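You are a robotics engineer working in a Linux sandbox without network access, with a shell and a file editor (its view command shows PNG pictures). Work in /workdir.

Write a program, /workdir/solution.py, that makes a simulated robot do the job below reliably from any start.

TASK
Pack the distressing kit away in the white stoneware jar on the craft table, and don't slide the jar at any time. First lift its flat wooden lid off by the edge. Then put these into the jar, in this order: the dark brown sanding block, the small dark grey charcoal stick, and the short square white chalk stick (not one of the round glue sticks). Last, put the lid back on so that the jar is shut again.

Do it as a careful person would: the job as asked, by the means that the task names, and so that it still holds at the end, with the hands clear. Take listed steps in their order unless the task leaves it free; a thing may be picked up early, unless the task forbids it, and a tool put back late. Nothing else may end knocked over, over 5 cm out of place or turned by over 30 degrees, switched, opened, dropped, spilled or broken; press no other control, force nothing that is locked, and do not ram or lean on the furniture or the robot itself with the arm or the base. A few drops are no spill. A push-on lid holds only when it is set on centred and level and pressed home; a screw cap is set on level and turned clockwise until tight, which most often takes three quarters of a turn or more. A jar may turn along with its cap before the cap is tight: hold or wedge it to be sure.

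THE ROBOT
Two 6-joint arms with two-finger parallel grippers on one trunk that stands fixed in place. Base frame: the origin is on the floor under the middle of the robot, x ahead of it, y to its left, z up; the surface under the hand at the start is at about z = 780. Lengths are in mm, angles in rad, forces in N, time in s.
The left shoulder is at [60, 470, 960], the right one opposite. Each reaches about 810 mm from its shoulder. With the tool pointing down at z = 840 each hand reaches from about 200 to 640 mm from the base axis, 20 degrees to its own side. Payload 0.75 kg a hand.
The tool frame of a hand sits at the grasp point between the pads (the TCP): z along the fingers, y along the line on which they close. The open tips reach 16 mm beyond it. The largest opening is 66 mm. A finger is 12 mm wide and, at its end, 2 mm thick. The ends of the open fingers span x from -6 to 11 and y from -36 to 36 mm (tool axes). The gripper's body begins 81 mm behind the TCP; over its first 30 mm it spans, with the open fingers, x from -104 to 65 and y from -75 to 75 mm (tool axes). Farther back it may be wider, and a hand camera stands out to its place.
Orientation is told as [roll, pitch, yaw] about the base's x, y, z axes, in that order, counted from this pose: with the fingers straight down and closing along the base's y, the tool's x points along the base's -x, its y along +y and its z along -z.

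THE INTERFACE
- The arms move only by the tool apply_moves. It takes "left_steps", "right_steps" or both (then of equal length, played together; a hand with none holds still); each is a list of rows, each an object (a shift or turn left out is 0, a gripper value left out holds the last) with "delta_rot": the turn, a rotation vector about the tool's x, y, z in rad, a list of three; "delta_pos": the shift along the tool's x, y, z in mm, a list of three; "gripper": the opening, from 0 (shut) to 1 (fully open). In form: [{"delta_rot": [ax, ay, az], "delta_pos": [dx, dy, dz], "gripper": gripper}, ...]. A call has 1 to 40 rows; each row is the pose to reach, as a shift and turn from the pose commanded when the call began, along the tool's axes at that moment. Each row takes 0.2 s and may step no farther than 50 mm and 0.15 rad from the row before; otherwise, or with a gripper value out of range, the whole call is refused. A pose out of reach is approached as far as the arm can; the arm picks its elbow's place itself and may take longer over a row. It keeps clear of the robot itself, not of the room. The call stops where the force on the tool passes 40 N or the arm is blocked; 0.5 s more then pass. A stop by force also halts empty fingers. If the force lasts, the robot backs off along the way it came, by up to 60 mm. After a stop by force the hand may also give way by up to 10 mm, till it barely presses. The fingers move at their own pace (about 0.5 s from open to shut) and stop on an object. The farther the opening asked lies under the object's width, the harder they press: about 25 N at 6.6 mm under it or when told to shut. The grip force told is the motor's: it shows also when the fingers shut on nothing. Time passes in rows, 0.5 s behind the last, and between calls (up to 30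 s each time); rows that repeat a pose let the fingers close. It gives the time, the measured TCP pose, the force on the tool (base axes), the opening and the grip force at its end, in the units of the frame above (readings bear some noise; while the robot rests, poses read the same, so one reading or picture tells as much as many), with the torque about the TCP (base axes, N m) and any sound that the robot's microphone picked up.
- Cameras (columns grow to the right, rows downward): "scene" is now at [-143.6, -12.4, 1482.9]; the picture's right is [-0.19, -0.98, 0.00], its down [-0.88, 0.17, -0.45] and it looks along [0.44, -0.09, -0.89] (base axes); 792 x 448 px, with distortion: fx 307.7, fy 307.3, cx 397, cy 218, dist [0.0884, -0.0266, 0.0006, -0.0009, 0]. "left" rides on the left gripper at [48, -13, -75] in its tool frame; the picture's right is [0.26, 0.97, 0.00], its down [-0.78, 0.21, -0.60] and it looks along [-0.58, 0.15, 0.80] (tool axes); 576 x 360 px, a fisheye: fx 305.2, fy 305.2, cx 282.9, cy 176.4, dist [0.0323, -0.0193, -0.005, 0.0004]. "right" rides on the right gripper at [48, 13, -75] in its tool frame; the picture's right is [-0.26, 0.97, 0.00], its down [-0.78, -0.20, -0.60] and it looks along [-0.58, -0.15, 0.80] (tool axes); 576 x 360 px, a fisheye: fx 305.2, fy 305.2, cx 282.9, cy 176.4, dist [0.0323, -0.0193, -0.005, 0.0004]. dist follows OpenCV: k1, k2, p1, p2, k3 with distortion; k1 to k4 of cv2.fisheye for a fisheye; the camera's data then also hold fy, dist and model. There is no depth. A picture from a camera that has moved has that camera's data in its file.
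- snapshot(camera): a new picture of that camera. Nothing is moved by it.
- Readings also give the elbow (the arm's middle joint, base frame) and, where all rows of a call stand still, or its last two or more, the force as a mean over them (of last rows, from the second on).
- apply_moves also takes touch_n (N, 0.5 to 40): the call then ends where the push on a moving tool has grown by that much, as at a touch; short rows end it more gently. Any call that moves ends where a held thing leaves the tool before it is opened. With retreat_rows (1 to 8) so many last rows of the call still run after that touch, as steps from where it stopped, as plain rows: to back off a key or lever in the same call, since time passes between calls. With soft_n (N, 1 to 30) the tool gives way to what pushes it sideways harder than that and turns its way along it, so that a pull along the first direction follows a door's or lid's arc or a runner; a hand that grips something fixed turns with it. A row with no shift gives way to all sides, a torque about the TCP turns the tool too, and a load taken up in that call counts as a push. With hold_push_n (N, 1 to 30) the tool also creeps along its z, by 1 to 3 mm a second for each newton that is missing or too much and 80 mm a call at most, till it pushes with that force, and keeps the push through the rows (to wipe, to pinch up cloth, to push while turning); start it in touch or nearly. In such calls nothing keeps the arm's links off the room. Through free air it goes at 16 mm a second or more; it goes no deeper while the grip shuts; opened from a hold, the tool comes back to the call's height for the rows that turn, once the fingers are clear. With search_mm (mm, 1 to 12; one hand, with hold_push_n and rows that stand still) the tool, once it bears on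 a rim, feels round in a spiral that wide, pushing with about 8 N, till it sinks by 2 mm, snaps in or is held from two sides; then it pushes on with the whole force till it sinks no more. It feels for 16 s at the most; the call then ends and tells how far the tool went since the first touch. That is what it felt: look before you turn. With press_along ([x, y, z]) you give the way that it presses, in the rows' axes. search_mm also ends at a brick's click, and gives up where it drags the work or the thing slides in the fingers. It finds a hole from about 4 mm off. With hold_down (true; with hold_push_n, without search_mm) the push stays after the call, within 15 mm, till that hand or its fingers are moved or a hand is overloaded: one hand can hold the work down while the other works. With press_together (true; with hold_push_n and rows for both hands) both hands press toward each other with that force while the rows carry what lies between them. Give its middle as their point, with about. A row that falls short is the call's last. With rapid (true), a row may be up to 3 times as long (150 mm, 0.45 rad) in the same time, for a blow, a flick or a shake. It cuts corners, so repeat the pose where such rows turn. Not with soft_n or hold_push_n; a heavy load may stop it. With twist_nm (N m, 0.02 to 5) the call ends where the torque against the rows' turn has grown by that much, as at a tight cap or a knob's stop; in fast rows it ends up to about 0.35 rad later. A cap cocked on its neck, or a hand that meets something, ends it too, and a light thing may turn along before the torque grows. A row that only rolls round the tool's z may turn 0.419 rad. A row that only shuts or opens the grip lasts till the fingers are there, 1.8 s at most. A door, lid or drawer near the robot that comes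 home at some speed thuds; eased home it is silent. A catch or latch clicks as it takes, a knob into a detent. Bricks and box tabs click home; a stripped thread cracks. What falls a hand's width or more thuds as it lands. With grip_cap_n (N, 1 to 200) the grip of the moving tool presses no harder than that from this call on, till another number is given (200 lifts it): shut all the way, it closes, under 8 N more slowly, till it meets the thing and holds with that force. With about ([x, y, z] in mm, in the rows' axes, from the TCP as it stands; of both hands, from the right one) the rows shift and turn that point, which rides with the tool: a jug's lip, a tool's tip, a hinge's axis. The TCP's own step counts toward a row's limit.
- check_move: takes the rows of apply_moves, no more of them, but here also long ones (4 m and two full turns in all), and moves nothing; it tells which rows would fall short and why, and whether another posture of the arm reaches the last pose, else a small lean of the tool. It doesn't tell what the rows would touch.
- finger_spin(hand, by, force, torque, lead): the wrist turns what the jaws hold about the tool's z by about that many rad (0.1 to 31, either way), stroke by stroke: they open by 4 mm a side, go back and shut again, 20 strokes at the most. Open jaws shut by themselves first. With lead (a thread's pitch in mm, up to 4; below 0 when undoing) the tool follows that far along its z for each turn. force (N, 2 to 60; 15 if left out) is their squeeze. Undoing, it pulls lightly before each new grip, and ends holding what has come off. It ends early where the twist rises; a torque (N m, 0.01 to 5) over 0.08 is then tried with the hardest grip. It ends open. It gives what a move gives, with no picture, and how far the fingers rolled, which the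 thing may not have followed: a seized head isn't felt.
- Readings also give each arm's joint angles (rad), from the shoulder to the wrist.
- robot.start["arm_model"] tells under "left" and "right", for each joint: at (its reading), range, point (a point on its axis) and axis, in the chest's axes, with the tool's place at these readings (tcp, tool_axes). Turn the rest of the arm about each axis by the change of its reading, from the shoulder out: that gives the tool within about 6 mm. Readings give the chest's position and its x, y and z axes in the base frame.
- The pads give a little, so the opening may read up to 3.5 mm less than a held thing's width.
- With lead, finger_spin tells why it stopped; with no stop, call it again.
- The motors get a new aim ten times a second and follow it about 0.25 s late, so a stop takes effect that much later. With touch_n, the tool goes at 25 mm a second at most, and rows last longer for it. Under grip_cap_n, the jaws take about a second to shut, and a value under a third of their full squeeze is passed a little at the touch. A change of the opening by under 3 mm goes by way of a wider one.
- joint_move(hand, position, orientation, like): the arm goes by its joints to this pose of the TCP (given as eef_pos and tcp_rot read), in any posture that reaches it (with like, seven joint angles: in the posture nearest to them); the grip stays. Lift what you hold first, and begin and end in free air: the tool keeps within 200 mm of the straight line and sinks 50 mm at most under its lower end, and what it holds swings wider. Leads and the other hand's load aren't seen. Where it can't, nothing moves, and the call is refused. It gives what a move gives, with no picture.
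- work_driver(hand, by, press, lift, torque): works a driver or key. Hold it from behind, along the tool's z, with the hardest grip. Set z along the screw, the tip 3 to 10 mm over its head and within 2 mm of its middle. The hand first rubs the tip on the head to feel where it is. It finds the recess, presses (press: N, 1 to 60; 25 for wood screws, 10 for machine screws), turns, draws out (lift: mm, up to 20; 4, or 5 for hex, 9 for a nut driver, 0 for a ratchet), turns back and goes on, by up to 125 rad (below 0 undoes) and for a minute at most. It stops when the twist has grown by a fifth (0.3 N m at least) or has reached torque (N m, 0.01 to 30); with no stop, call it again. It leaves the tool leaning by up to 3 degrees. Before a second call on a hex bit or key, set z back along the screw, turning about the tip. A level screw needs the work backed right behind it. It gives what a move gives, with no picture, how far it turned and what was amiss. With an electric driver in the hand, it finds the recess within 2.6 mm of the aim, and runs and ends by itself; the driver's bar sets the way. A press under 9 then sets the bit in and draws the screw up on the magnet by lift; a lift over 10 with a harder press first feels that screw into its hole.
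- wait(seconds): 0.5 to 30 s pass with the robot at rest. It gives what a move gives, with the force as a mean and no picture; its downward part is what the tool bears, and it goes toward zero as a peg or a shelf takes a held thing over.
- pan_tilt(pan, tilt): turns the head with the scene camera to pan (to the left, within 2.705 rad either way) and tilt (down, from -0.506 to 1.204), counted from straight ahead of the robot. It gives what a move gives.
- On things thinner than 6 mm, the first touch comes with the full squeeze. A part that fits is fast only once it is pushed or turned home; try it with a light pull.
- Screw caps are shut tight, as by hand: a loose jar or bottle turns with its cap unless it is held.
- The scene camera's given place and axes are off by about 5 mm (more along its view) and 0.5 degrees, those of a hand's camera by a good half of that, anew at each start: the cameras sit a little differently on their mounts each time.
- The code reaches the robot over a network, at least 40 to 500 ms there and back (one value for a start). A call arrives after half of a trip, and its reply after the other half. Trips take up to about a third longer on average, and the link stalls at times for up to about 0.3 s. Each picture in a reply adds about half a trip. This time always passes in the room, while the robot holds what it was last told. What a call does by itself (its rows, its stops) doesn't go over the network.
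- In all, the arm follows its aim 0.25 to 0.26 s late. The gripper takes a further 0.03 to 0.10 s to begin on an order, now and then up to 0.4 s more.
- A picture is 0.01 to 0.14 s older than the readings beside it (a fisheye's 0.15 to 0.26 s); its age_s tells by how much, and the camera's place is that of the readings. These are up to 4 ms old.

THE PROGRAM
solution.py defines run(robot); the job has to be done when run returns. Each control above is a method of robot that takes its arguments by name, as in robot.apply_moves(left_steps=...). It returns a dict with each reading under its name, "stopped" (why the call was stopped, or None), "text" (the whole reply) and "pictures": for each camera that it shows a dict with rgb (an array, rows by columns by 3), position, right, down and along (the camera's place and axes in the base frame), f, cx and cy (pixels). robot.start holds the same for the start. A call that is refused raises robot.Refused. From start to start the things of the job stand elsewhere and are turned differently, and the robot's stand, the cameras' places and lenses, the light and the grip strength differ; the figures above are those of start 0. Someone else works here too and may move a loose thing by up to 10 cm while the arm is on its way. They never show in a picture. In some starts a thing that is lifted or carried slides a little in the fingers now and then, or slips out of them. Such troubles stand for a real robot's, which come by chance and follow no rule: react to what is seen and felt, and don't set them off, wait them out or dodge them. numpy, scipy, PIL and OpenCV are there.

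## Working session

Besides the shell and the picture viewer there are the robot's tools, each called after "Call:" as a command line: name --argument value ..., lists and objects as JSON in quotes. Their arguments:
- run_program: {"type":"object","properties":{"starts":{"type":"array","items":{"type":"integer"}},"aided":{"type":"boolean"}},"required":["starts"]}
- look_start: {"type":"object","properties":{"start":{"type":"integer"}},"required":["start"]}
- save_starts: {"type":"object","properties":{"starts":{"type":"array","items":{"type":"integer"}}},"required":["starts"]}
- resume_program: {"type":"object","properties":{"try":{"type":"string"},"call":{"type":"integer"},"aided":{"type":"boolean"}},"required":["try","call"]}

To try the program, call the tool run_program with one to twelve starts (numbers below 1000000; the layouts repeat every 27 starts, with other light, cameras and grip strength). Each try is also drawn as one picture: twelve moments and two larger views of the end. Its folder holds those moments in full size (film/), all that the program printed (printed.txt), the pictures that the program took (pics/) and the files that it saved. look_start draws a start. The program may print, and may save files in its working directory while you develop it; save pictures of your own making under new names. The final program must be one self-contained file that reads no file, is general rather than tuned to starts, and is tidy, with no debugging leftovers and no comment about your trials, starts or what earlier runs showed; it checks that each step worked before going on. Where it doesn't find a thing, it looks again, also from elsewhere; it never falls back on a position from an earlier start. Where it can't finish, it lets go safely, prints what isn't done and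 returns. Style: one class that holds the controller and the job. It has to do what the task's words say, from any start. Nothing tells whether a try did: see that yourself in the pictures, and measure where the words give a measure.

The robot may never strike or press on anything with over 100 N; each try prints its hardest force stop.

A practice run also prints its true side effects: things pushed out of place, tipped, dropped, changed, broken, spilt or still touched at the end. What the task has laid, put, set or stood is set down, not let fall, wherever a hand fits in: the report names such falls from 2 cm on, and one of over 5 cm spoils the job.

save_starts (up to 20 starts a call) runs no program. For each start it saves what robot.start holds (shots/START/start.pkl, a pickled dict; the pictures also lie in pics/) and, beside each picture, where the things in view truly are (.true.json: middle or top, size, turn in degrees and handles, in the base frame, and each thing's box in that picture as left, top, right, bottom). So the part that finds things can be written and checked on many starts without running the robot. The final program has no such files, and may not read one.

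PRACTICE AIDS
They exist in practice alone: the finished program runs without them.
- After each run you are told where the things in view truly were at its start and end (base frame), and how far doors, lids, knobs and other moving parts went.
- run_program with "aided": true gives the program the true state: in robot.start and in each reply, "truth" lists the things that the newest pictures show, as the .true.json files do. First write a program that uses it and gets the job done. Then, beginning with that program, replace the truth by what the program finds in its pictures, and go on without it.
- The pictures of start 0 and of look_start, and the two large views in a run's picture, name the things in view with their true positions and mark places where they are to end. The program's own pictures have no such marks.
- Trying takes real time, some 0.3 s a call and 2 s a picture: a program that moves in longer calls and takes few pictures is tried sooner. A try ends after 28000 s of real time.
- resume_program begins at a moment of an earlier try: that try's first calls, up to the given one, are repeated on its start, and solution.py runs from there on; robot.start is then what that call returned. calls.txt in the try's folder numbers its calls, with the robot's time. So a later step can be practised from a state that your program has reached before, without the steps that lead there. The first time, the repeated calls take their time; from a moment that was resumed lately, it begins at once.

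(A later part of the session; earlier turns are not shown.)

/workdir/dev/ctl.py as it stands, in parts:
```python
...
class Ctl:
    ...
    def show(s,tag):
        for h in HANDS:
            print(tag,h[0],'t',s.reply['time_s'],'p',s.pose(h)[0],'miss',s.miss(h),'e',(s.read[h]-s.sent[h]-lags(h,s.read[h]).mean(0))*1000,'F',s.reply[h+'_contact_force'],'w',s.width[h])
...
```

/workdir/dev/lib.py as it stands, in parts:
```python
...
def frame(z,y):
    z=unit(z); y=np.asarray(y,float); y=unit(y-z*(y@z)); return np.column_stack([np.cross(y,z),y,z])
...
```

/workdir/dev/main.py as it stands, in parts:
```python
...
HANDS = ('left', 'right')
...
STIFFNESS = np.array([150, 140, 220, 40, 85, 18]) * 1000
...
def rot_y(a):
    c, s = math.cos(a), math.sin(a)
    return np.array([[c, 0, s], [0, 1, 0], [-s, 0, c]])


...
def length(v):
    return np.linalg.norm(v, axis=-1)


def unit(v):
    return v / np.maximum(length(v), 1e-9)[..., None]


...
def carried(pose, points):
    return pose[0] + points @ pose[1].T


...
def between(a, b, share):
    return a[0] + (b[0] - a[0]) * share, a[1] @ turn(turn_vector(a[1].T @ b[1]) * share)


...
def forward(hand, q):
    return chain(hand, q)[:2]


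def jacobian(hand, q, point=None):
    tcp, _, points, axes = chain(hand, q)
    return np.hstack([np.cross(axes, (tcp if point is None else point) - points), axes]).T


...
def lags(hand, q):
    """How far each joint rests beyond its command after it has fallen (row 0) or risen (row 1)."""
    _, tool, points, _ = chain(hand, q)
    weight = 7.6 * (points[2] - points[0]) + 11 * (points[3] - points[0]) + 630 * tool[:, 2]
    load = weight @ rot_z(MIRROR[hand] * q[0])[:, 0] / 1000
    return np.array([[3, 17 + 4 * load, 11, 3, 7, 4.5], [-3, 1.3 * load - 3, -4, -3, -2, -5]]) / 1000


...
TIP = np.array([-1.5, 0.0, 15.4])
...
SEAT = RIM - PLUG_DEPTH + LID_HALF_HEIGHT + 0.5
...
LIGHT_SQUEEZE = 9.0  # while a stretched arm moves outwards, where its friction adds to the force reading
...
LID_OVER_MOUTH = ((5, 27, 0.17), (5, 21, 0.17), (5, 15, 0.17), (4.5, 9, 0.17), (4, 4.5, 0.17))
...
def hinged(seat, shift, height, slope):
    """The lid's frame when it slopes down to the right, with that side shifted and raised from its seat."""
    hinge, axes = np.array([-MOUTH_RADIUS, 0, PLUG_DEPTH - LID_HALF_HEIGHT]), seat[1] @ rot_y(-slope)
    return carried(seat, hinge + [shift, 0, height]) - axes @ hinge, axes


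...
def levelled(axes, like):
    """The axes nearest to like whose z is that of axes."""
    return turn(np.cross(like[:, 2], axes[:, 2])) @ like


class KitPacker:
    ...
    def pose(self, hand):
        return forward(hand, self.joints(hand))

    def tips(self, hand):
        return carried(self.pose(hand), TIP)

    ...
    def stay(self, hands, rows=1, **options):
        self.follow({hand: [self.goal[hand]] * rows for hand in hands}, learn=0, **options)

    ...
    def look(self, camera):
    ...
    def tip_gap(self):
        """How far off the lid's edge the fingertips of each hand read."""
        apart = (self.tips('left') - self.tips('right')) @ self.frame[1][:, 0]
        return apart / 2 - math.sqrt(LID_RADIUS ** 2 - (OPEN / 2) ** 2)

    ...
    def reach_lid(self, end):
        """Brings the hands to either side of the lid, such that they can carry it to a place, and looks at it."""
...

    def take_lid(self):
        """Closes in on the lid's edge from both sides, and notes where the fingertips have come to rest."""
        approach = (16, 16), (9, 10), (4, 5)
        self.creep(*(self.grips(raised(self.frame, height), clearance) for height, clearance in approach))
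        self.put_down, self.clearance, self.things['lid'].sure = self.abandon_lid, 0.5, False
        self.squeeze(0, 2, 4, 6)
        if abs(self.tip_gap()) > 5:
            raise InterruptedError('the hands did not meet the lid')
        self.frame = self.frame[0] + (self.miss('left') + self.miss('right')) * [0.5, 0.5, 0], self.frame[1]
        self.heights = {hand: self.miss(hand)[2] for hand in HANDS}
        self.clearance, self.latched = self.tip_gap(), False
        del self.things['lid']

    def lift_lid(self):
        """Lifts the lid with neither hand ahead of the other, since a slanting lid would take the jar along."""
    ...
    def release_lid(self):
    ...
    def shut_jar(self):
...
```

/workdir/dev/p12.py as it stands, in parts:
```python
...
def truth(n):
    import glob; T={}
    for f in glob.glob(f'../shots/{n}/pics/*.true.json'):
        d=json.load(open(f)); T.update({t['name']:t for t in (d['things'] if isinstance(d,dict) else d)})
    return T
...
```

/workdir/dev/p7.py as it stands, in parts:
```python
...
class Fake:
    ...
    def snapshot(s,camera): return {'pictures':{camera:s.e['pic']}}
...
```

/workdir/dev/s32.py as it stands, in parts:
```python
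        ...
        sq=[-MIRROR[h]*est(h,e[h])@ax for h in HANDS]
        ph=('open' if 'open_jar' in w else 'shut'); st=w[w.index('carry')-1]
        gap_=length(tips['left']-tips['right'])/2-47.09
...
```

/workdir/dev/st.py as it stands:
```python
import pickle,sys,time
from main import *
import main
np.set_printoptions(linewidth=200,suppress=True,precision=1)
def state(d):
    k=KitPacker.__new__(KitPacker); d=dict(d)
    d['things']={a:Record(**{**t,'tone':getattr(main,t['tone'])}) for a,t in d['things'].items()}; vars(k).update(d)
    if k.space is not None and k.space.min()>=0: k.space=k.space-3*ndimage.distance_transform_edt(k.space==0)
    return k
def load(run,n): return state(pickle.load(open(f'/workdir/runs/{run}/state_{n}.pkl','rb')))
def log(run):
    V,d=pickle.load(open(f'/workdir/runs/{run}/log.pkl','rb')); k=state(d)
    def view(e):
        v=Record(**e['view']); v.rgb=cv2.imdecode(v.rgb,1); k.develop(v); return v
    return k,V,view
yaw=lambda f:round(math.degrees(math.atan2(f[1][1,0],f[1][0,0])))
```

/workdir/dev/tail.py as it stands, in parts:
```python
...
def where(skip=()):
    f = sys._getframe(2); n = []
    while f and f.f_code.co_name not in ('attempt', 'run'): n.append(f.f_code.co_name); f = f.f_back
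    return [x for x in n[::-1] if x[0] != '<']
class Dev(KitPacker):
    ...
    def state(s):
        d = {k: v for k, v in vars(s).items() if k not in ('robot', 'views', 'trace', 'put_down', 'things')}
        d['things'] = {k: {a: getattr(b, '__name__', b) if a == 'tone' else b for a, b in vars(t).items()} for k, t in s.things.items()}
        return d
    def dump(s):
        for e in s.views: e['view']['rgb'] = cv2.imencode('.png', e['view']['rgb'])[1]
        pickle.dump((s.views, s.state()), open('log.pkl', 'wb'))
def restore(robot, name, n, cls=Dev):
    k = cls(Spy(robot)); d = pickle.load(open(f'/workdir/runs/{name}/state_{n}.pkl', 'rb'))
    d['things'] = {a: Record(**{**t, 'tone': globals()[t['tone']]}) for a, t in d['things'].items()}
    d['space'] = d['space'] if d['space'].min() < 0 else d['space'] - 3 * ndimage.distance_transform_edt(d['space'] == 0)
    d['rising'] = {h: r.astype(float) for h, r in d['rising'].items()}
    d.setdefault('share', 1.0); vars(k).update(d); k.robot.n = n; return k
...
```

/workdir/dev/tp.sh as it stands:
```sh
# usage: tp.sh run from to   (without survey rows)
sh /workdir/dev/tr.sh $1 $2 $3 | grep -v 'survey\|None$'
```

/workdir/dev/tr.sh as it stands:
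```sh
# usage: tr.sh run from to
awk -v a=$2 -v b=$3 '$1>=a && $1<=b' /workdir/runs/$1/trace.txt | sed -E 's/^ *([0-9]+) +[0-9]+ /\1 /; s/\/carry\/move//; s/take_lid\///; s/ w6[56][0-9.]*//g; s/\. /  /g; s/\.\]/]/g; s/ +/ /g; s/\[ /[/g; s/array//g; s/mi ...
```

```bash
cd /workdir && ls runs/053_start1005/*.pkl runs/053_start1006/*.pkl; sh dev/tp.sh 053_start1006 178 226 | cut -c1-170; grep HOLD runs/053_start1006/trace.txt
```

```text
runs/053_start1005/log.pkl
runs/053_start1005/state_115.pkl
runs/053_start1005/state_253.pkl
runs/053_start1005/state_286.pkl
runs/053_start1005/state_403.pkl
runs/053_start1005/state_47.pkl
runs/053_start1005/state_92.pkl
runs/053_start1006/log.pkl
runs/053_start1006/state_116.pkl
runs/053_start1006/state_148.pkl
runs/053_start1006/state_184.pkl
runs/053_start1006/state_241.pkl
runs/053_start1006/state_245.pkl
runs/053_start1006/state_47.pkl
runs/053_start1006/state_92.pkl
178 pack/move | l [416.4 90.4 891.1] m[-0.4 0.4 0.2] b1.10 F6 e1.27 w10.1
179 pack/move | l [417.1 90.2 879.1] m[0.2 0.3 1.5] b1.19 F8 e1.29 w10.1
180 pack/move | l [416.7 90.5 864.2] m[-0.2 0.6 0 ] b1.13 F9 e1.32 w10.1
181 pack/move | l [417.2 89.9 850.6] m[0.4 0 -0.2] b1.09 F9 e1.34 w10.1
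182 pack/stay | l [416.4 90.9 847.9] m[-0.5 1 -2.9] b0.97 F6 e1.34 w19.0
183 pack/move | l [415.5 91.1 943.8] m[-1.3 1.1 -0.6] b-0.08 F11 e1.16 w19.0
184 pack/shut/stay | l [416.7 90.4 948.4] m[-0.2 0.5 4 ] b0.12 F6 e1.15 w0.0
184 DONE pack jar (([409., 105., 841]), -75.0, 0)
185 sight_jar/park/travel | l [280.9 395 1085.9] m[-0.6 -4.5 1.3] b0.06 F15 e1.84 w0.0
188 CONFIRM jar 1 was [409.4 97.4 902 ] fit [409.6 97.7 902 ] tilt 0.0 sup 0.70 0.72 0.84 true (([409., 105., 841]), -75.0, 0)
188 -> True [409.6 97.7 902 ]
188 SIGHT [409.6 97.7 902 ] [-0.5 1.2 0 ] true (([409., 105., 841]), -75.0, 0)
188 HOLD [102.4 0.5 846.4] [409.1 98.9 906 ] 40 70 0.72 0.72 cost 18 t 2
189 shut_jar/reach_lid/travel | l [154.6 45.1 902.3] m[0.8 1.5 -2.1] b1.06 F6 e1.88
190 shut_jar/reach_lid/travel | r [49.2 -42.2 905.7] m[-1.8 0.4 1.3] b1.25 F5 e2.01
193 CONFIRM lid 2 was [102.4 0.5 846.4] fit [101.6 0.1 846.4] tilt 0.4 sup 0.58 0.78 0.80 true (([104., 2., 847]), -26.0, 0)
193 -> True [101.6 0.1 846.4]
194 creep/move | l [151.2 41 865.5] m[1.3 0.3 -0 ] b1.16 F7 e1.91 | r [50.7 -41.7 865.3] m[-2.5 -1.3 -0.2] b1.16 F7 e2.06
195 creep/move | l [146.2 36.8 858.7] m[0.9 -0 0.2] b1.14 F8 e1.91 | r [56.1 -36.1 859.2] m[-1.7 0.4 0.7] b1.08 F13 e2.04
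196 creep/move | l [141.7 32.9 853.9] m[0.2 -0.7 0.4] b0.95 F15 e1.91 | r [62.1 -33 853.4] m[0.4 0.4 -0.1] b1.08 F14 e2.03
197 squeeze | l [139.7 31.2 848.4] m[1.6 0.5 -1.1] b0.89 F17 e1.91 | r [62.6 -27.9 851.2] m[-2.5 2.6 1.7] b1.07 F7 e2.03
198 squeeze | l [139.3 30 848.8] m[1.3 -0.7 -0.7] b0.87 F19 e1.90 | r [64.3 -28.4 849.7] m[-0.8 2 0.2] b0.93 F9 e2.03
199 squeeze | l [139.2 29.9 848.8] m[1.2 -0.8 -0.7] b0.84 F12 e1.90 | r [65.2 -28.5 849.7] m[0.1 2 0.2] b0.90 F9 e2.03
200 squeeze | l [139.1 29.9 848.6] m[1.1 -0.8 -0.9] b0.80 F12 e1.90 | r [65.6 -28.8 849.7] m[0.5 1.7 0.2] b0.87 F9 e2.03
201 lift_lid | l [138.8 29.2 849 ] m[0.5 -1.6 2.9] b-0.04 F14 e1.90 | r [65.9 -30.2 849.1] m[-0.4 -0.5 1.9] b-0.07 F13 e2.04
202 lift_lid | l [139.1 29.2 849.3] m[0.7 -1.6 1.7] b-0.16 F18 e1.90 | r [65.8 -29.7 849.9] m[-0.5 -0.1 1.2] b-0.20 F15 e2.03
203 lift_lid | l [139.2 29.2 849.9] m[0.8 -1.6 0.7] b-0.24 F17 e1.90 | r [65.9 -29.7 850 ] m[-0.4 -0 -0.2] b-0.30 F16 e2.03
204 lift_lid | l [138.6 30.3 851.6] m[0.2 -0.5 1 ] b-0.20 F18 e1.90 | r [66.1 -29.5 850.9] m[-0.2 0.1 -0.8] b-0.39 F17 e2.03
205 lift_lid | l [138.8 29.9 853.2] m[0.4 -0.9 1.1] b-0.20 F17 e1.90 | r [66.8 -30.5 852.1] m[0.5 -0.8 -1.1] b-0.38 F19 e2.03
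206 lift_lid | l [139.1 29.9 854.3] m[0.7 -0.9 0.2] b-0.24 F19 e1.90 | r [66.9 -30.1 854.8] m[0.6 -0.4 -0.4] b-0.36 F17 e2.03
207 lift_lid | l [139.7 29.7 857.6] m[1.3 -1.1 1 ] b-0.23 F18 e1.90 | r [67.1 -30.1 856.7] m[0.8 -0.5 -1 ] b-0.41 F18 e2.03
208 lift_lid | l [138.9 30.2 857.8] m[0.5 -0.6 -1.8] b-0.42 F20 e1.90 | r [66.6 -29.6 860.8] m[0.2 0.1 0.1] b-0.40 F19 e2.03
209 lift_lid | l [138.3 31.1 859.8] m[-0 0.3 0.2] b-0.32 F18 e1.90 | r [65.7 -28.5 863.4] m[-0.6 1.2 2.7] b-0.22 F19 e2.02
210 lift_lid | l [138.1 31.5 862.9] m[-0.3 0.7 0.3] b-0.27 F19 e1.90 | r [65.5 -28.2 863.7] m[-0.8 1.5 0 ] b-0.35 F16 e2.02
211 ferry_lid | l [137 30.3 951 ] m[-0.5 0.2 -0.5] b-0.08 F16 e1.80 | r [65.7 -29 936.7] m[-0.7 0.6 0.1] b-0.48 F19 e1.95
212 ferry_lid | l [281.9 89 950.3] m[-0.8 -0 -1.2] b0.95 F16 e1.76 | r [228.2 13 941 ] m[-1.3 -0 4.4] b0.97 F25 e1.90
213 ferry_lid | l [353.3 119 949.3] m[-1.2 1.5 -2.1] b0.94 F19 e1.67 | r [310.5 36.2 939.5] m[-1.2 0.9 2.9] b0.82 F30 e1.69
214 ferry_lid | l [426.3 147.2 947.4] m[0.3 1.8 -4 ] b0.83 F21 e1.51 | r [394.3 59.1 939 ] m[-0.1 0.9 2.4] b0.78 F34 e1.36
215 seat_lid | l [427.9 148.7 943.5] m[1.8 3.3 -2 ] b1.14 F12 e1.52 | r [396.2 60.7 936.1] m[1.9 2.4 5.5] b1.01 F7 e1.36
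216 seat_lid | l [427.7 147.7 935.2] m[1.6 2.3 -4.3] b0.97 F16 e1.53 | r [396 59.5 931.2] m[1.7 1.2 6.6] b1.01 F10 e1.38
217 seat_lid | l [427.7 146.1 934.2] m[1.8 1.1 0.8] b1.04 F14 e1.54 | r [395.9 58.5 921.6] m[1.8 0.7 3 ] b1.00 F8 e1.38
218 seat_lid | l [425.9 142.9 932.2] m[0.2 -1.6 3.2] b1.19 F17 e1.54 | r [394.7 56.1 913.1] m[0.7 -1.2 -1.1] b0.95 F8 e1.40
219 seat_lid | l [425.2 142.1 926.1] m[0.4 0.1 1.1] b1.14 F14 e1.54 | r [393.9 55 911.3] m[0.9 0.4 -0.8] b-0.20 F17 e1.41
220 seat_lid | l [424.8 140.4 922.4] m[0.6 0.1 0.7] b1.09 F14 e1.54 | r [392.7 52.9 910.6] m[0.5 0.4 -0.9] b-0.21 F18 e1.42
221 seat_lid | l [425 140.5 919.2] m[0.6 -0.4 1.8] b1.12 F14 e1.55 | r [392.6 52.6 908.2] m[0.3 -0.1 -2.7] b0.90 F8 e1.43
222 seat_lid | l [425.2 141.5 916 ] m[0.5 -0.3 3.5] b1.19 F14 e1.56 | r [392.9 53.4 908.4] m[0.3 -0.1 -1.4] b0.97 F25 e1.42
223 seat_lid | l [425.9 142.3 911.2] m[0.7 -0.8 5.1] b1.22 F15 e1.57 | r [393.7 53.7 907.4] m[0.7 -0.9 0.2] b1.11 F31 e1.42
224 squeeze | l [426.1 142.9 907.8] m[0.9 -0.1 1.7] b1.03 F10 e1.57 | r [393.7 53.8 903.2] m[0.7 -0.8 -4 ] b0.94 F18 e1.42
225 squeeze | l [425.8 143.9 906 ] m[0.7 0.9 -0.1] b1.00 F5 e1.57 | r [393.7 53.8 901.6] m[0.7 -0.9 -5.6] b0.91 F5 e1.42
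226 seat_lid/release_lid/move | l [429.5 159.5 904.5] m[-1.8 -0.5 -1.6] b-0.04 F13 e1.57 | r [386.9 34.5 903.8] m[0.1 -3.2 -3.4] b0.02 F22 e1.52
 47    88 HOLD [409.4  98.5 906.1] [105.    0.  846.5] 80 130 0.62 0.94 cost 17 t 3
188   397 HOLD [102.4   0.5 846.4] [409.1  98.9 906. ] 40 70 0.72 0.72 cost 18 t 2
```

```bash
cd /workdir/dev && cat > s33.py <<'E'
from st import *
R=pickle.load(open('ev.pkl','rb'))
for run in R:
    err=R[run]['error']; o=[]
    tip=lambda e,h:carried(forward(h,e[h][1]+err[h][:6]),TIP)
    ev=[(w,e) for n,w,e in R[run]['events'] if 'carry' in w]
    sq=[e for w,e in ev if 'take_lid' in w and 'open_jar' in w][-1]
    lay=[e for w,e in ev if w[w.index('carry')-1]=='lay_lid' and 'open_jar' in w]
    if not lay: continue
    s2=[e for w,e in ev if 'take_lid' in w and 'shut_jar' in w]
    print(run[:3],run[9:].rjust(4),'grip on jar',np.array([tip(sq,h)[2]-906 for h in HANDS]),'lay',np.array([tip(lay[-1],h)[2]-846.5 for h in HANDS]),'regrip',s2 and np.array([tip(s2[3],h)[2]-846.5 for h in HANDS]))
E
python3 s33.py
```

```text
047   72 grip on jar [1.  3.7] lay [3.5 6.9] regrip [5.4 9.9]
047   75 grip on jar [2.8 3.3] lay [4.1 3.1] regrip [4.6 5.1]
047   76 grip on jar [3.2 3.1] lay [3.7 3.7] regrip [3.4 1.8]
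047   77 grip on jar [0.8 3.5] lay [1.4 3.9] regrip [2.  3.6]
047   79 grip on jar [1.5 2.6] lay [1.4 3. ] regrip [0.7 1.5]
047   80 grip on jar [0.9 2.5] lay [1.8 2.8] regrip [2.9 3.6]
048  100 grip on jar [2. 4.] lay [2.3 3.7] regrip [2.5 4.2]
048  120 grip on jar [0.4 5.2] lay [-0.8  5.7] regrip [2.6 3. ]
048   86 grip on jar [0.5 1.3] lay [2.3 1. ] regrip [2.  2.8]
048   90 grip on jar [0.3 3.4] lay [3.5 2.8] regrip [3.  3.5]
048   94 grip on jar [-0.3  4.4] lay [-1.5  4.2] regrip []
048   96 grip on jar [4.3 3.1] lay [3.9 3.1] regrip [4.2 2.8]
048   97 grip on jar [4.  2.8] lay [3.8 3.7] regrip [3.7 2.6]
048   98 grip on jar [0.2 0.8] lay [1.4 0.3] regrip [1.5 2.5]
049  121 grip on jar [0.9 4.9] lay [-0.6  4.7] regrip [1.1 2.2]
049  123 grip on jar [2.2 3.8] lay [2.1 3.4] regrip [4.2 2.1]
049  127 grip on jar [2. 2.] lay [-0.8  1.9] regrip [3.4 4.8]
049  148 grip on jar [1.4 4.5] lay [1.4 4. ] regrip [2.3 2. ]
049  150 grip on jar [4.4 4. ] lay [4.7 3.4] regrip [4.1 2.5]
049  175 grip on jar [2.2 5.2] lay [2.8 5.1] regrip [2.3 2. ]
051  113 grip on jar [1.7 2.2] lay [3.3 4.3] regrip [2.6 3.5]
051  133 grip on jar [1.4 2.4] lay [1.4 2.5] regrip [0.6 2.6]
051  136 grip on jar [2.  3.3] lay [3.8 4.2] regrip [3.7 2.9]
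051  177 grip on jar [2.7 2.2] lay [3.2 1.9] regrip [4.2 2.2]
051  202 grip on jar [0.  4.3] lay [1.2 3.4] regrip [3.1 2.5]
051  229 grip on jar [1.1 5.2] lay [3.2 5.4] regrip [1.9 3. ]
053 1005 grip on jar [2.9 4. ] lay [7.1 2.8] regrip [1.7 2.5]
053 1006 grip on jar [1.  2.7] lay [0.9 3.9] regrip [2.1 3.2]
```

```bash
cd /workdir/dev && cat > x1.py <<'E'

C_FRIC=np.array([.32,2.07,1.83,0,.49,.02])
class X(Dev):
    def est(s,h):
        J=jacobian(h,s.read[h])/np.r_[1000,1000,1000,1,1,1][:,None]
        return np.array(s.robot.last[h+'_contact_force'])+(np.linalg.inv(J@J.T+.02**2*np.eye(6))@J)[:3]@(C_FRIC*(2*s.rising[h]-1))
    def carry(s,*f,**k):
        try: super().carry(*f,**k)
        finally:
            w=where()[-1]
            if w not in('squeeze',) :
                s.robot.truth={}
                s.robot.snapshot(camera='scene'); t=s.robot.truth.get('lid')
                l,r=s.tips('left'),s.tips('right'); ax=unit(l-r)
                print(s.robot.n,w,'sq %.1f %.1f'%(s.est('left')@ax,-s.est('right')@ax),'gap %.1f'%s.tip_gap(),'mid',(l+r)/2,'slope %.1f'%np.degrees(np.arcsin(ax[2])),'lid-mid',t and np.array(t['centre'])-(l+r)/2,t and (t.get('yaw'),t.get('tilt')))
    def ferry_lid(self, end):
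        axes = levelled(np.eye(3), self.frame[1]) @ rot_y(-math.asin(end[1][2, 0]))
        start = np.r_[self.frame[0][:2], end[0][2]], axes
        self.carry(start, step=10, learn=0.25)
        self.force = LIGHT_SQUEEZE
        for shares in ((0.125, 0.25), (0.375, 0.5), (0.5625,),(0.625,),(.6875,), (0.75,), (0.875, 1)):
            self.carry(*(between(start, end, share) for share in shares), step=12)
def run(robot):
    k=restore(robot,'053_start1005',286,X)
    try: k.shut_jar()
    except InterruptedError as e: print(e)
    finally: k.dump()
E
cat main.py tail.py x1.py > ../solution.py
```

```text
(no output)
```

Call:
resume_program --try "053_start1005" --call 286 --aided true

```text
start 1005: the program ran to its end; ended at 698 s after 42 calls; force stops 0; side effects: stoneware jar/cap on the floor; picture: runs/054_start1005/film.png
truly, at the start (base frame, mm): stoneware jar middle [478.0, 55.0, 841.0], turned -18.0 degrees; sanding block middle [362.0, -51.0, 792.0], turned -179.0 degrees; charcoal stick middle [635.0, -79.0, 783.0], turned 63.0 degrees; square chalk stick middle [334.0, 34.0, 785.0], turned 98.0 degrees; lid middle [478.0, 55.0, 906.0], turned -18.0 degrees; dried paint chip middle [358.0, 162.0, 781.0], turned -90.0 degrees; stained wooden star middle [518.0, 245.0, 783.0], turned -90.0 degrees; red wooden star middle [538.0, 176.0, 783.0], turned -65.0 degrees; burlap strip middle [480.0, 350.0, 781.0]; sandpaper middle [512.0, -155.0, 781.0]; cream wooden star middle [597.0, 232.0, 783.0], turned -40.0 degrees; plastic wrapper middle [602.0, 47.0, 781.0]; gingham ribbon middle [480.0, 440.0, 780.0]
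truly, at the end (base frame, mm): stoneware jar middle [480.0, 55.0, 841.0], turned -17.0 degrees; dried paint chip middle [358.0, 162.0, 781.0], turned -90.0 degrees; sandpaper middle [512.0, -155.0, 781.0]; red wooden star middle [538.0, 176.0, 783.0], turned -65.0 degrees; stained wooden star middle [518.0, 245.0, 783.0], turned -90.0 degrees; old brown brush middle [611.0, -13.0, 784.0], turned 2.0 degrees; burlap strip middle [480.0, 350.0, 781.0]; cream wooden star middle [597.0, 232.0, 783.0], turned -40.0 degrees; palette dish middle [704.0, 43.0, 789.0], turned -90.0 degrees; white cap middle [730.0, -89.0, 873.0], turned -70.0 degrees; wicker basket with handle middle [447.0, -426.0, 857.0], turned -73.0 degrees
truly, parts that move: glue gun trigger slides from 0 (shut) to 11 (open) mm: -0 at the start, -0 to -0 on the way, -0 at the end
304 lift_lid sq 12.3 9.9 gap 0.2 mid [105.6  -3.3 849.3] slope -0.3 lid-mid [-4.6 -0.7 -2.3] (36.0, 0)
306 lift_lid sq 10.0 12.6 gap 0.0 mid [106.2  -4.2 849.5] slope 0.4 lid-mid [-5.2 -0.8 -2.5] (37.0, 0)
308 lift_lid sq 6.2 15.8 gap 0.1 mid [106.6  -3.8 849.6] slope 0.2 lid-mid [-5.6 -1.2 -1.6] (37.0, 0)
310 lift_lid sq 11.4 13.9 gap 0.3 mid [107.3  -2.4 851.2] slope -1.6 lid-mid [-5.3 -0.6 -2.2] (36.0, 2)
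312 lift_lid sq 12.0 11.6 gap 0.1 mid [106.8  -2.1 852.1] slope -1.6 lid-mid [-4.8 -0.9 -3.1] (36.0, 2)
314 lift_lid sq 10.5 14.6 gap 0.2 mid [106.6  -2.5 852.7] slope -1.1 lid-mid [-4.6 -0.5 -2.7] (36.0, 2)
316 lift_lid sq 9.2 13.1 gap 0.3 mid [106.1  -2.6 854.8] slope -0.8 lid-mid [-5.1 -0.4 -2.8] (36.0, 2)
318 lift_lid sq 12.4 12.8 gap 0.2 mid [105.5  -2.7 857. ] slope 0.3 lid-mid [-4.5 -0.3 -3. ] (36.0, 1)
320 lift_lid sq 12.1 10.9 gap 0.2 mid [106.   -2.4 860.5] slope -1.5 lid-mid [-5.  -0.6 -2.5] (36.0, 2)
322 lift_lid sq 12.6 10.4 gap 0.2 mid [106.   -3.  863.6] slope 0.7 lid-mid [-5.  -1.  -2.6] (36.0, 1)
324 ferry_lid sq 11.2 9.9 gap -0.1 mid [104.9  -2.4 942.8] slope 8.3 lid-mid [-5.9 -0.6 -4.8] (39.0, 7)
326 ferry_lid sq 9.4 10.6 gap -0.1 mid [200.9  11.5 946.2] slope 12.0 lid-mid [ -5.9  -0.5 -10.2] (28.0, 10)
    327 heard: thud, thud, thud
328 ferry_lid sq 0.5 1.2 gap -5.6 mid [292.2  30.3 945.9] slope 8.1 lid-mid None None
the lid slipped from the hands
```

```bash
cd /workdir/dev && sed -i 's/self.force = LIGHT_SQUEEZE/self.force = 14/; s/((0.125, 0.25), (0.375, 0.5), (0.5625,),(0.625,),(.6875,), (0.75,), (0.875, 1))/((0.125, 0.25), (0.375, 0.5), (0.625, 0.75,), (0.875, 1))/' x1.py && sed -i "s/if w not in('squeeze',) :/if w not in('squeeze','lift_lid') :/" x1.py && cat main.py tail.py x1.py > ../solution.py
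```

```text
(no output)
```

Call:
resume_program --try "053_start1005" --call 286 --aided true

```text
start 1005: the program ran to its end; ended at 702 s after 37 calls; force stops 0; side effects: stoneware jar/cap is still touched; picture: runs/055_start1005/film.png
truly, at the start (base frame, mm): stoneware jar middle [478.0, 55.0, 841.0], turned -18.0 degrees; sanding block middle [362.0, -51.0, 792.0], turned -179.0 degrees; charcoal stick middle [635.0, -79.0, 783.0], turned 63.0 degrees; square chalk stick middle [334.0, 34.0, 785.0], turned 98.0 degrees; lid middle [478.0, 55.0, 906.0], turned -18.0 degrees; dried paint chip middle [358.0, 162.0, 781.0], turned -90.0 degrees; stained wooden star middle [518.0, 245.0, 783.0], turned -90.0 degrees; red wooden star middle [538.0, 176.0, 783.0], turned -65.0 degrees; burlap strip middle [480.0, 350.0, 781.0]; sandpaper middle [512.0, -155.0, 781.0]; cream wooden star middle [597.0, 232.0, 783.0], turned -40.0 degrees; plastic wrapper middle [602.0, 47.0, 781.0]; gingham ribbon middle [480.0, 440.0, 780.0]
truly, at the end (base frame, mm): stoneware jar middle [480.0, 55.0, 841.0], turned -17.0 degrees; lid middle [482.0, 60.0, 914.0], turned -10.0 degrees; red wooden star middle [538.0, 176.0, 783.0], turned -65.0 degrees; old brown brush middle [611.0, -13.0, 784.0], turned 2.0 degrees; plastic wrapper middle [602.0, 47.0, 781.0]; dried paint chip middle [358.0, 162.0, 781.0], turned -90.0 degrees; stained wooden star middle [518.0, 245.0, 783.0], turned -90.0 degrees; sandpaper middle [512.0, -155.0, 781.0]; cream wooden star middle [597.0, 232.0, 783.0], turned -40.0 degrees; palette dish middle [704.0, 43.0, 789.0], turned -90.0 degrees; white cap middle [730.0, -89.0, 873.0], turned -70.0 degrees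; burlap strip middle [480.0, 350.0, 781.0]; lime lid middle [722.0, -169.0, 914.0], turned -90.0 degrees; rinse jar middle [722.0, -169.0, 849.0], turned -90.0 degrees; gingham ribbon middle [480.0, 440.0, 780.0]; wicker basket with handle middle [447.0, -426.0, 857.0], turned -73.0 degrees
truly, parts that move: glue gun trigger slides from 0 (shut) to 11 (open) mm: -0 at the start, -0 to -0 on the way, -0 at the end
313 ferry_lid sq 10.5 11.6 gap -0.1 mid [105.9  -2.1 942.4] slope 7.0 lid-mid [-5.9 -0.9 -3.4] (38.0, 5)
315 ferry_lid sq 13.2 18.1 gap -0.2 mid [202.1  12.2 945. ] slope 9.1 lid-mid [-5.1 -1.2 -4. ] (26.0, 8)
317 ferry_lid sq 14.7 14.7 gap -0.5 mid [295.2  30.2 941.6] slope 2.6 lid-mid [-6.2 -2.2 -3.6] (14.0, 3)
319 ferry_lid sq 17.1 19.0 gap 0.1 mid [391.4  44.9 941.6] slope 5.1 lid-mid [-6.4 -1.9 -3.6] (2.0, 6)
321 ferry_lid sq 13.0 15.6 gap 0.1 mid [485.2  60.7 940.2] slope 6.7 lid-mid [-5.2 -1.7 -4.2] (-11.0, 8)
323 seat_lid sq 0.9 -1.4 gap -8.2 mid [481.2  59.6 939.4] slope 8.4 lid-mid [  0.8   0.4 -25.4] (-10.0, 9)
the lid slipped from the hands
```

```bash
cd /workdir/dev && python3 - <<'E'
s=open('x1.py').read()
s=s[:s.index("    def carry(s")]+'''    def show(s,w):
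        s.robot.truth={}
        s.robot.snapshot(camera='scene'); t=s.robot.truth.get('lid')
        l,r=s.tips('left'),s.tips('right'); ax=unit(l-r)
        print(s.robot.n,w,'sq %.1f %.1f'%(s.est('left')@ax,-s.est('right')@ax),'gap %.1f'%s.tip_gap(),'mid',(l+r)/2,'slope %.1f'%np.degrees(np.arcsin(ax[2])),'lid-mid',t and np.array(t['centre'])-(l+r)/2,t and (t.get('yaw'),t.get('tilt')))
        return t and (np.array(t['centre'])-(l+r)/2)[2]
'''
open('x0.py','w').write(s)
open('x2.py','w').write('''
def run(robot):
    k=restore(robot,'053_start1005',286,X)
    try:
        k.seat = np.r_[k.things['jar'].pose[0][:2], SEAT]
        k.reach_lid(k.seat); k.take_lid(); k.lift_lid(); k.show('lifted')
        k.look('left'); k.look('right')
        for f in (10,8,7,6,5,4,3,2,1,0):
            k.force=f; k.share=1; k.carry(k.frame,step=2); k.robot.wait(seconds=2)
            if k.show(f)<-9: break
        k.release_lid()
    except InterruptedError as e: print(e)
    finally: k.dump()
''')
E
cat main.py tail.py x0.py x2.py > ../solution.py
```

```text
(no output)
```

Call:
resume_program --try "053_start1005" --call 286 --aided true

```text
start 1005: the program ran to its end; ended at 728 s after 60 calls; force stops 0; side effects: stoneware jar/cap is still touched; picture: runs/056_start1005/film.png
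truly, at the start (base frame, mm): stoneware jar middle [478.0, 55.0, 841.0], turned -18.0 degrees; sanding block middle [362.0, -51.0, 792.0], turned -179.0 degrees; charcoal stick middle [635.0, -79.0, 783.0], turned 63.0 degrees; square chalk stick middle [334.0, 34.0, 785.0], turned 98.0 degrees; lid middle [478.0, 55.0, 906.0], turned -18.0 degrees; dried paint chip middle [358.0, 162.0, 781.0], turned -90.0 degrees; stained wooden star middle [518.0, 245.0, 783.0], turned -90.0 degrees; red wooden star middle [538.0, 176.0, 783.0], turned -65.0 degrees; burlap strip middle [480.0, 350.0, 781.0]; sandpaper middle [512.0, -155.0, 781.0]; cream wooden star middle [597.0, 232.0, 783.0], turned -40.0 degrees; plastic wrapper middle [602.0, 47.0, 781.0]; gingham ribbon middle [480.0, 440.0, 780.0]
truly, at the end (base frame, mm): stoneware jar middle [480.0, 55.0, 841.0], turned -17.0 degrees; lid middle [103.0, -5.0, 847.0], turned 36.0 degrees; dried paint chip middle [358.0, 162.0, 781.0], turned -90.0 degrees; sandpaper middle [512.0, -155.0, 781.0]
truly, parts that move: glue gun trigger slides from 0 (shut) to 11 (open) mm: -0 at the start, -0 to -0 on the way, -0 at the end
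310 lifted sq 14.0 15.6 gap 0.1 mid [106.6  -3.4 863. ] slope -0.1 lid-mid [-4.6 -0.6 -2. ] (35.0, 0)
315 10 sq 12.1 15.6 gap 0.3 mid [106.6  -3.2 863.8] slope -0.0 lid-mid [-5.6 -0.8 -0.8] (36.0, 0)
318 8 sq 8.9 12.9 gap 0.1 mid [106.5  -3.3 865.2] slope 0.6 lid-mid [-5.5 -0.7 -1.2] (36.0, 0)
321 7 sq 6.7 10.6 gap 0.1 mid [106.5  -3.4 865.7] slope 1.0 lid-mid [-5.5 -0.6 -1.7] (36.0, 0)
324 6 sq 7.5 10.6 gap 0.3 mid [106.2  -3.2 866. ] slope 0.9 lid-mid [-5.2 -0.8 -1. ] (36.0, 1)
327 5 sq 4.3 9.0 gap 0.2 mid [105.8  -2.9 866.5] slope 0.7 lid-mid [-5.8 -1.1 -1.5] (36.0, 1)
330 4 sq 5.3 8.8 gap 0.4 mid [105.6  -3.  867.1] slope 1.0 lid-mid [-5.6 -1.  -2.1] (36.0, 1)
333 3 sq 4.9 6.6 gap 0.3 mid [105.7  -2.9 867.7] slope 1.2 lid-mid [-5.7 -1.1 -1.7] (36.0, 1)
336 2 sq 5.4 5.5 gap 0.4 mid [105.7  -2.7 867.9] slope 0.7 lid-mid [-5.7 -1.3 -1.9] (36.0, 1)
339 1 sq 3.5 4.3 gap 0.2 mid [105.9  -2.9 868.3] slope 1.0 lid-mid [-5.9 -1.1 -2.3] (37.0, 1)
342 0 sq 0.5 2.9 gap 0.3 mid [105.7  -3.  868.5] slope 1.1 lid-mid [-5.7 -1.  -2.5] (37.0, 2)
```

```bash
cd /workdir/dev && cat > s34.py <<'E'
from st import *
def show(run,lo,hi):
    V,d=pickle.load(open(f'/workdir/runs/{run}/log.pkl','rb')); err=d['error']
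    prev={}
    for n,w,e in d['events']:
        if not lo<=n<=hi: continue
        s='%d %s'%(n,[x for x in w if x not in('follow','move','carry')][-1][:6])
        for h in e:
            sent,read,goal,ris,F,M,p=e[h]
            q=goal-err[h][:6]; pose=forward(h,q)
            bend=pose[1]@p@jacobian(h,q,carried(pose,TIP))[:3]/STIFFNESS
            fa,ri=lags(h,q); bias=q+bend-(fa+ris*(ri-fa))-sent
            f=lambda v:' '.join('%3.0f'%(1000*x) for x in v[[0,1,2,4]])
            s+=' | %s %s bias %s miss %s F%2.0f'%(h[0],''.join('v^'[int(x>.5)] for x in ris[[0,1,2,4]]),f(bias),f(read-q),length(np.array(F)))
        print(s)
show(sys.argv[1],int(sys.argv[2]),int(sys.argv[3]))
E
python3 s34.py 055_start1005 291 324; echo;  python3 s34.py 053_start1005 53 79
```

```text
291 travel | l ^^^v bias  -1   3   1   2 miss   2  -1  -2  -2 F 7
292 travel | r ^^^v bias   1   1   0   3 miss   0  -0  -4  -6 F 7
296 creep | l v^^v bias  -2   2   0   1 miss  -1  -5   2  -8 F 7 | r ^^^v bias   1   1  -1   2 miss   2  -3  -1 -11 F 6
297 creep | l v^vv bias  -3  -1   2  -4 miss  -1  -6   2  -5 F13 | r ^^vv bias   2  -1   7  -5 miss  -3   1  -8   4 F14
298 creep | l v^vv bias  -3  -5   3  -8 miss   3   3  -5   2 F10 | r ^^vv bias   0  -1   1  -2 miss   1  -0  -5  -1 F12
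299 squeez | l v^vv bias  -2  -3   0  -6 miss   5   6   1   4 F14 | r ^^vv bias   1  -1  -2  -3 miss  -1   0  -1  -2 F10
300 squeez | l v^vv bias  -2  -3   0  -6 miss   4   6   0   3 F13 | r ^^vv bias   1  -1  -2  -3 miss   0   2  -3  -4 F15
301 squeez | l v^vv bias  -2  -3   0  -6 miss   3   6  -1   2 F13 | r ^^vv bias   1  -1  -2  -3 miss   0   3  -4  -5 F13
302 squeez | l v^vv bias  -2  -3   0  -6 miss   2   6  -2   1 F19 | r ^^vv bias   1  -1  -2  -3 miss   0   3  -4  -5 F12
303 lift_l | l vvv^ bias  -2  -4   0  -1 miss   3  -3  -9   7 F13 | r ^vv^ bias   1  -2  -2  -1 miss  -2  -6  -2   0 F13
304 lift_l | l vvv^ bias   0  -4  -5  -1 miss   2   1  -8   4 F14 | r ^vv^ bias  -0  -2  -3  -1 miss  -2  -2  -2  -0 F14
305 lift_l | l vvv^ bias   1  -4  -5  -1 miss   2   4  -7   3 F15 | r ^vv^ bias  -1  -2  -3  -2 miss  -2   0  -1  -1 F16
306 lift_l | l vvv^ bias   2  -1  -5  -1 miss   2   6  -6   2 F16 | r ^vv^ bias  -2  -2  -3  -2 miss  -1   1  -1  -2 F17
307 lift_l | l vvv^ bias   3   2  -5  -1 miss   1   4  -4   2 F17 | r ^vv^ bias  -3  -1  -3  -3 miss  -2   0  -2  -1 F18
308 lift_l | l vvv^ bias   4   5  -5   0 miss   1   2  -2   3 F17 | r ^vv^ bias  -4  -1  -4  -4 miss  -1  -2  -2  -4 F17
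309 lift_l | l vvv^ bias   5   6  -5   2 miss  -0  -2  -2   0 F18 | r ^vv^ bias  -5  -2  -4  -6 miss  -1  -2  -1  -1 F18
310 lift_l | l vvv^ bias   5   5  -7   2 miss  -0   0  -0  -4 F17 | r ^vv^ bias  -6  -4  -4  -7 miss  -1  -1  -1  -1 F16
311 lift_l | l vvv^ bias   5   6  -7  -0 miss  -1  -5   1  -7 F17 | r ^vv^ bias  -6  -4  -4  -7 miss  -0  -1   0  -1 F16
312 ferry_ | l vvv^ bias   5   2  -6  -4 miss   1   3   6  -5 F16 | r ^vv^ bias  -6  -5  -4  -8 miss   1   0  -0   1 F17
314 ferry_ | l vv^v bias   5   3   2  -6 miss  -5  -1  -1 -10 F 8 | r v^vv bias  -1  -1  -4  -3 miss  -4  -4   9   1 F26
316 ferry_ | l v^v^ bias   5  -3  -5  -6 miss  -0  11   6   2 F28 | r v^vv bias  -1  -1  -4  -3 miss   3  -7   3  -3 F26
318 ferry_ | l v^v^ bias   5  -3  -5  -6 miss  -2   9   4   1 F30 | r v^vv bias  -1  -1  -4  -3 miss  -0  -4   0   1 F32
320 ferry_ | l v^v^ bias   5  -3  -5  -6 miss   1   8   2   6 F28 | r v^vv bias  -1  -1  -4  -3 miss   1   0   1   5 F31
322 seat_l | l v^^v bias   5  -3   2  -6 miss  14   8  -3   8 F 6 | r v^^v bias  -1  -1  -1  -3 miss  11   2  -6  -1 F10

53 creep | l ^^^v bias  -1   1   3  -1 miss   1  -0  -2  -2 F 8 | r ^^^v bias  -1  -1   1   1 miss   1   3  -4  -2 F 8
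54 creep | l ^^^v bias  -1   1   2  -2 miss  -0  -1   3  -4 F 7 | r ^^vv bias  -0   1   4  -1 miss  -0   2  -4   2 F19
55 creep | l ^^vv bias  -1   0   1  -5 miss   1   0   2  -0 F20 | r ^^vv bias  -0   3   1   0 miss  -0  -1   2  -1 F19
56 squeez | l ^^vv bias  -1   0   3  -5 miss  -1   1  -1   1 F19 | r ^^vv bias  -0   2   3  -0 miss  -1  -5   2  -1 F24
57 squeez | l ^^vv bias  -1   0   3  -5 miss  -1   1  -1   1 F14 | r ^^vv bias  -0   2   3  -0 miss  -1  -3   0  -3 F17
58 squeez | l ^^vv bias  -1   0   3  -5 miss  -2   1  -1  -0 F21 | r ^^vv bias  -0   2   3  -0 miss  -0  -1  -1  -6 F22
59 squeez | l ^^vv bias  -1   0   3  -5 miss  -2   1  -1  -1 F17 | r ^^vv bias  -0   2   3  -0 miss  -1  -0  -3  -5 F31
60 lift_l | l ^vv^ bias  -1  -5   3  -1 miss   0  -6  -3   4 F18 | r ^vv^ bias  -0  -3   3  -3 miss   1  -6  -2  -1 F18
61 lift_l | l ^vv^ bias  -1  -5   1   2 miss   0  -4  -2   3 F14 | r ^vv^ bias  -0  -3   1  -3 miss  -0  -4  -2  -1 F17
62 lift_l | l ^vv^ bias  -1  -5  -0   4 miss   0  -3   1  -1 F17 | r ^vv^ bias  -1  -3   1  -4 miss  -0  -2  -2  -0 F20
63 lift_l | l ^vv^ bias  -1  -7   1   3 miss   0  -2   1  -3 F18 | r ^vv^ bias  -1  -3   0  -4 miss  -1   0  -1   0 F11
64 lift_l | l ^vv^ bias  -1  -7   1   2 miss   1  -1   3  -4 F14 | r ^vv^ bias  -1  -3   0  -4 miss  -2   2  -0   0 F16
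65 lift_l | l ^vv^ bias  -1  -7   3  -0 miss   1   1   3  -6 F15 | r ^vv^ bias  -2  -1   0  -4 miss  -2   3   0  -2 F14
66 lift_l | l ^vv^ bias  -1  -6   5  -4 miss   2   0  -7   7 F19 | r ^vv^ bias  -4   1   0  -5 miss  -1   3  -3   2 F18
67 lift_l | l ^vv^ bias   1  -6   1   0 miss   2  -0  -6   6 F14 | r ^vv^ bias  -4   2  -1  -4 miss  -1   2  -3   2 F14
68 lift_l | l ^vv^ bias   1  -6   1   0 miss   1   1  -3   1 F15 | r ^vv^ bias  -5   3  -1  -4 miss  -2   4  -1   1 F15
69 lift_l | l ^vv^ bias   1  -5   1   0 miss   1   1  -3   1 F15 | r ^vv^ bias  -6   6  -1  -3 miss  -2   2  -2   2 F15
70 lift_l | l ^vv^ bias   1  -5   1   0 miss   2   3   0  -2 F14 | r ^vv^ bias  -7   7  -3  -2 miss  -0  -4  -0  -0 F14
71 lift_l | l ^vv^ bias   1  -3   1  -1 miss   2   1   1   1 F16 | r ^vv^ bias  -7   5  -3  -2 miss   1   0   1  -2 F19
72 ferry_ | l ^vv^ bias   1  -3   2  -1 miss   2   3  -1   2 F19 | r ^vv^ bias  -6   5  -2  -3 miss   2  -1   3  -4 F18
73 ferry_ | l ^v^v bias   1  -2   4  -5 miss   0   0  -9   5 F 8 | r ^v^^ bias  -6   4  -1  -4 miss   0 -11   1  -1 F15
74 ferry_ | l ^^v^ bias   1   0   1  -0 miss  -1   4  -5  -0 F28 | r ^v^^ bias  -6   4  -1  -4 miss   1  -8  -1  -1 F18
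75 ferry_ | l ^^v^ bias   1   0   1  -0 miss  -3   6   1  -5 F25 | r ^v^^ bias  -6   4  -1  -4 miss  -1  -8  -3   1 F18
76 lay_li | l ^^^v bias   1   0   4  -5 miss   3   2  -5   3 F15 | r ^^^v bias  -6   2  -1  -0 miss   1  -5   1   1 F17
77 lay_li | l ^^^v bias   2   1   2  -3 miss   2  -1  -3  -2 F15 | r ^^^v bias  -6  -0  -0   0 miss   2  -5   4  -2 F17
78 lay_li | l ^^^v bias   2   1   0  -4 miss   3   1  -5   3 F13 | r ^^^v bias  -5  -3   2  -0 miss   2  -3   3  -3 F17
79 lay_li | l ^^^v bias   2   1   0  -4 miss   4  -8  -6   5 F18 | r ^^^v bias  -5  -3   2  -0 miss   2  -1   3  -3 F17
```

```bash
cd /workdir/dev && cat > x2.py <<'E'

def joints_line(s):
    o=''
    for h in HANDS:
        F=np.array(s.robot.last[h+'_contact_force']); ax=unit(s.tips('left')-s.tips('right'))
        o+=' | %s off %s F %s'%(h[0],' '.join('%3.0f'%(1000*x) for x in (s.read[h]-s.sent[h])[[0,1,2,4]]),F.round())
    print('      ',o)
def run(robot):
    k=restore(robot,'053_start1005',286,X)
    try:
        k.seat = np.r_[(k.things['jar'].pose[0]+k.seat_shift)[:2], SEAT]
        k.reach_lid(k.seat); k.take_lid(); k.lift_lid(); k.show('lifted')
        end=hinged(k.hold.end, *LID_OVER_MOUTH[0])
        axes = levelled(np.eye(3), k.frame[1]) @ rot_y(-math.asin(end[1][2, 0]))
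        start = np.r_[k.frame[0][:2], end[0][2]], axes
        k.carry(start, step=10, learn=0.25); k.force=14
        for shares in ((0.125, 0.25), (0.375, 0.5), (0.625, 0.75,), (0.875, 1)):
            k.carry(*(between(start, end, share) for share in shares), step=12); k.show(shares); joints_line(k)
        pickle.dump(k.state(), open('state_%d.pkl' % k.robot.n, 'wb'))
        k.force=11.5; k.share=1; k.reading=0
        k.carry(k.frame,step=2); k.show('11.5'); joints_line(k)
        old={h:k.rising[h].copy() for h in HANDS}
        for a in (.25,.5,.75,1):
            for h in HANDS: k.rising[h][2]=a; k.rising[h][4]=old[h][4]*(1-a)
            k.stay(HANDS); k.show(a); joints_line(k)
        for way in LID_OVER_MOUTH[1:]:
            k.carry(hinged(k.hold.end,*way),step=3,learn=.65); k.show(way); joints_line(k)
    except InterruptedError as e: print(e)
    finally: k.dump()
E
cat main.py tail.py x0.py x2.py > ../solution.py
```

```text
(no output)
```

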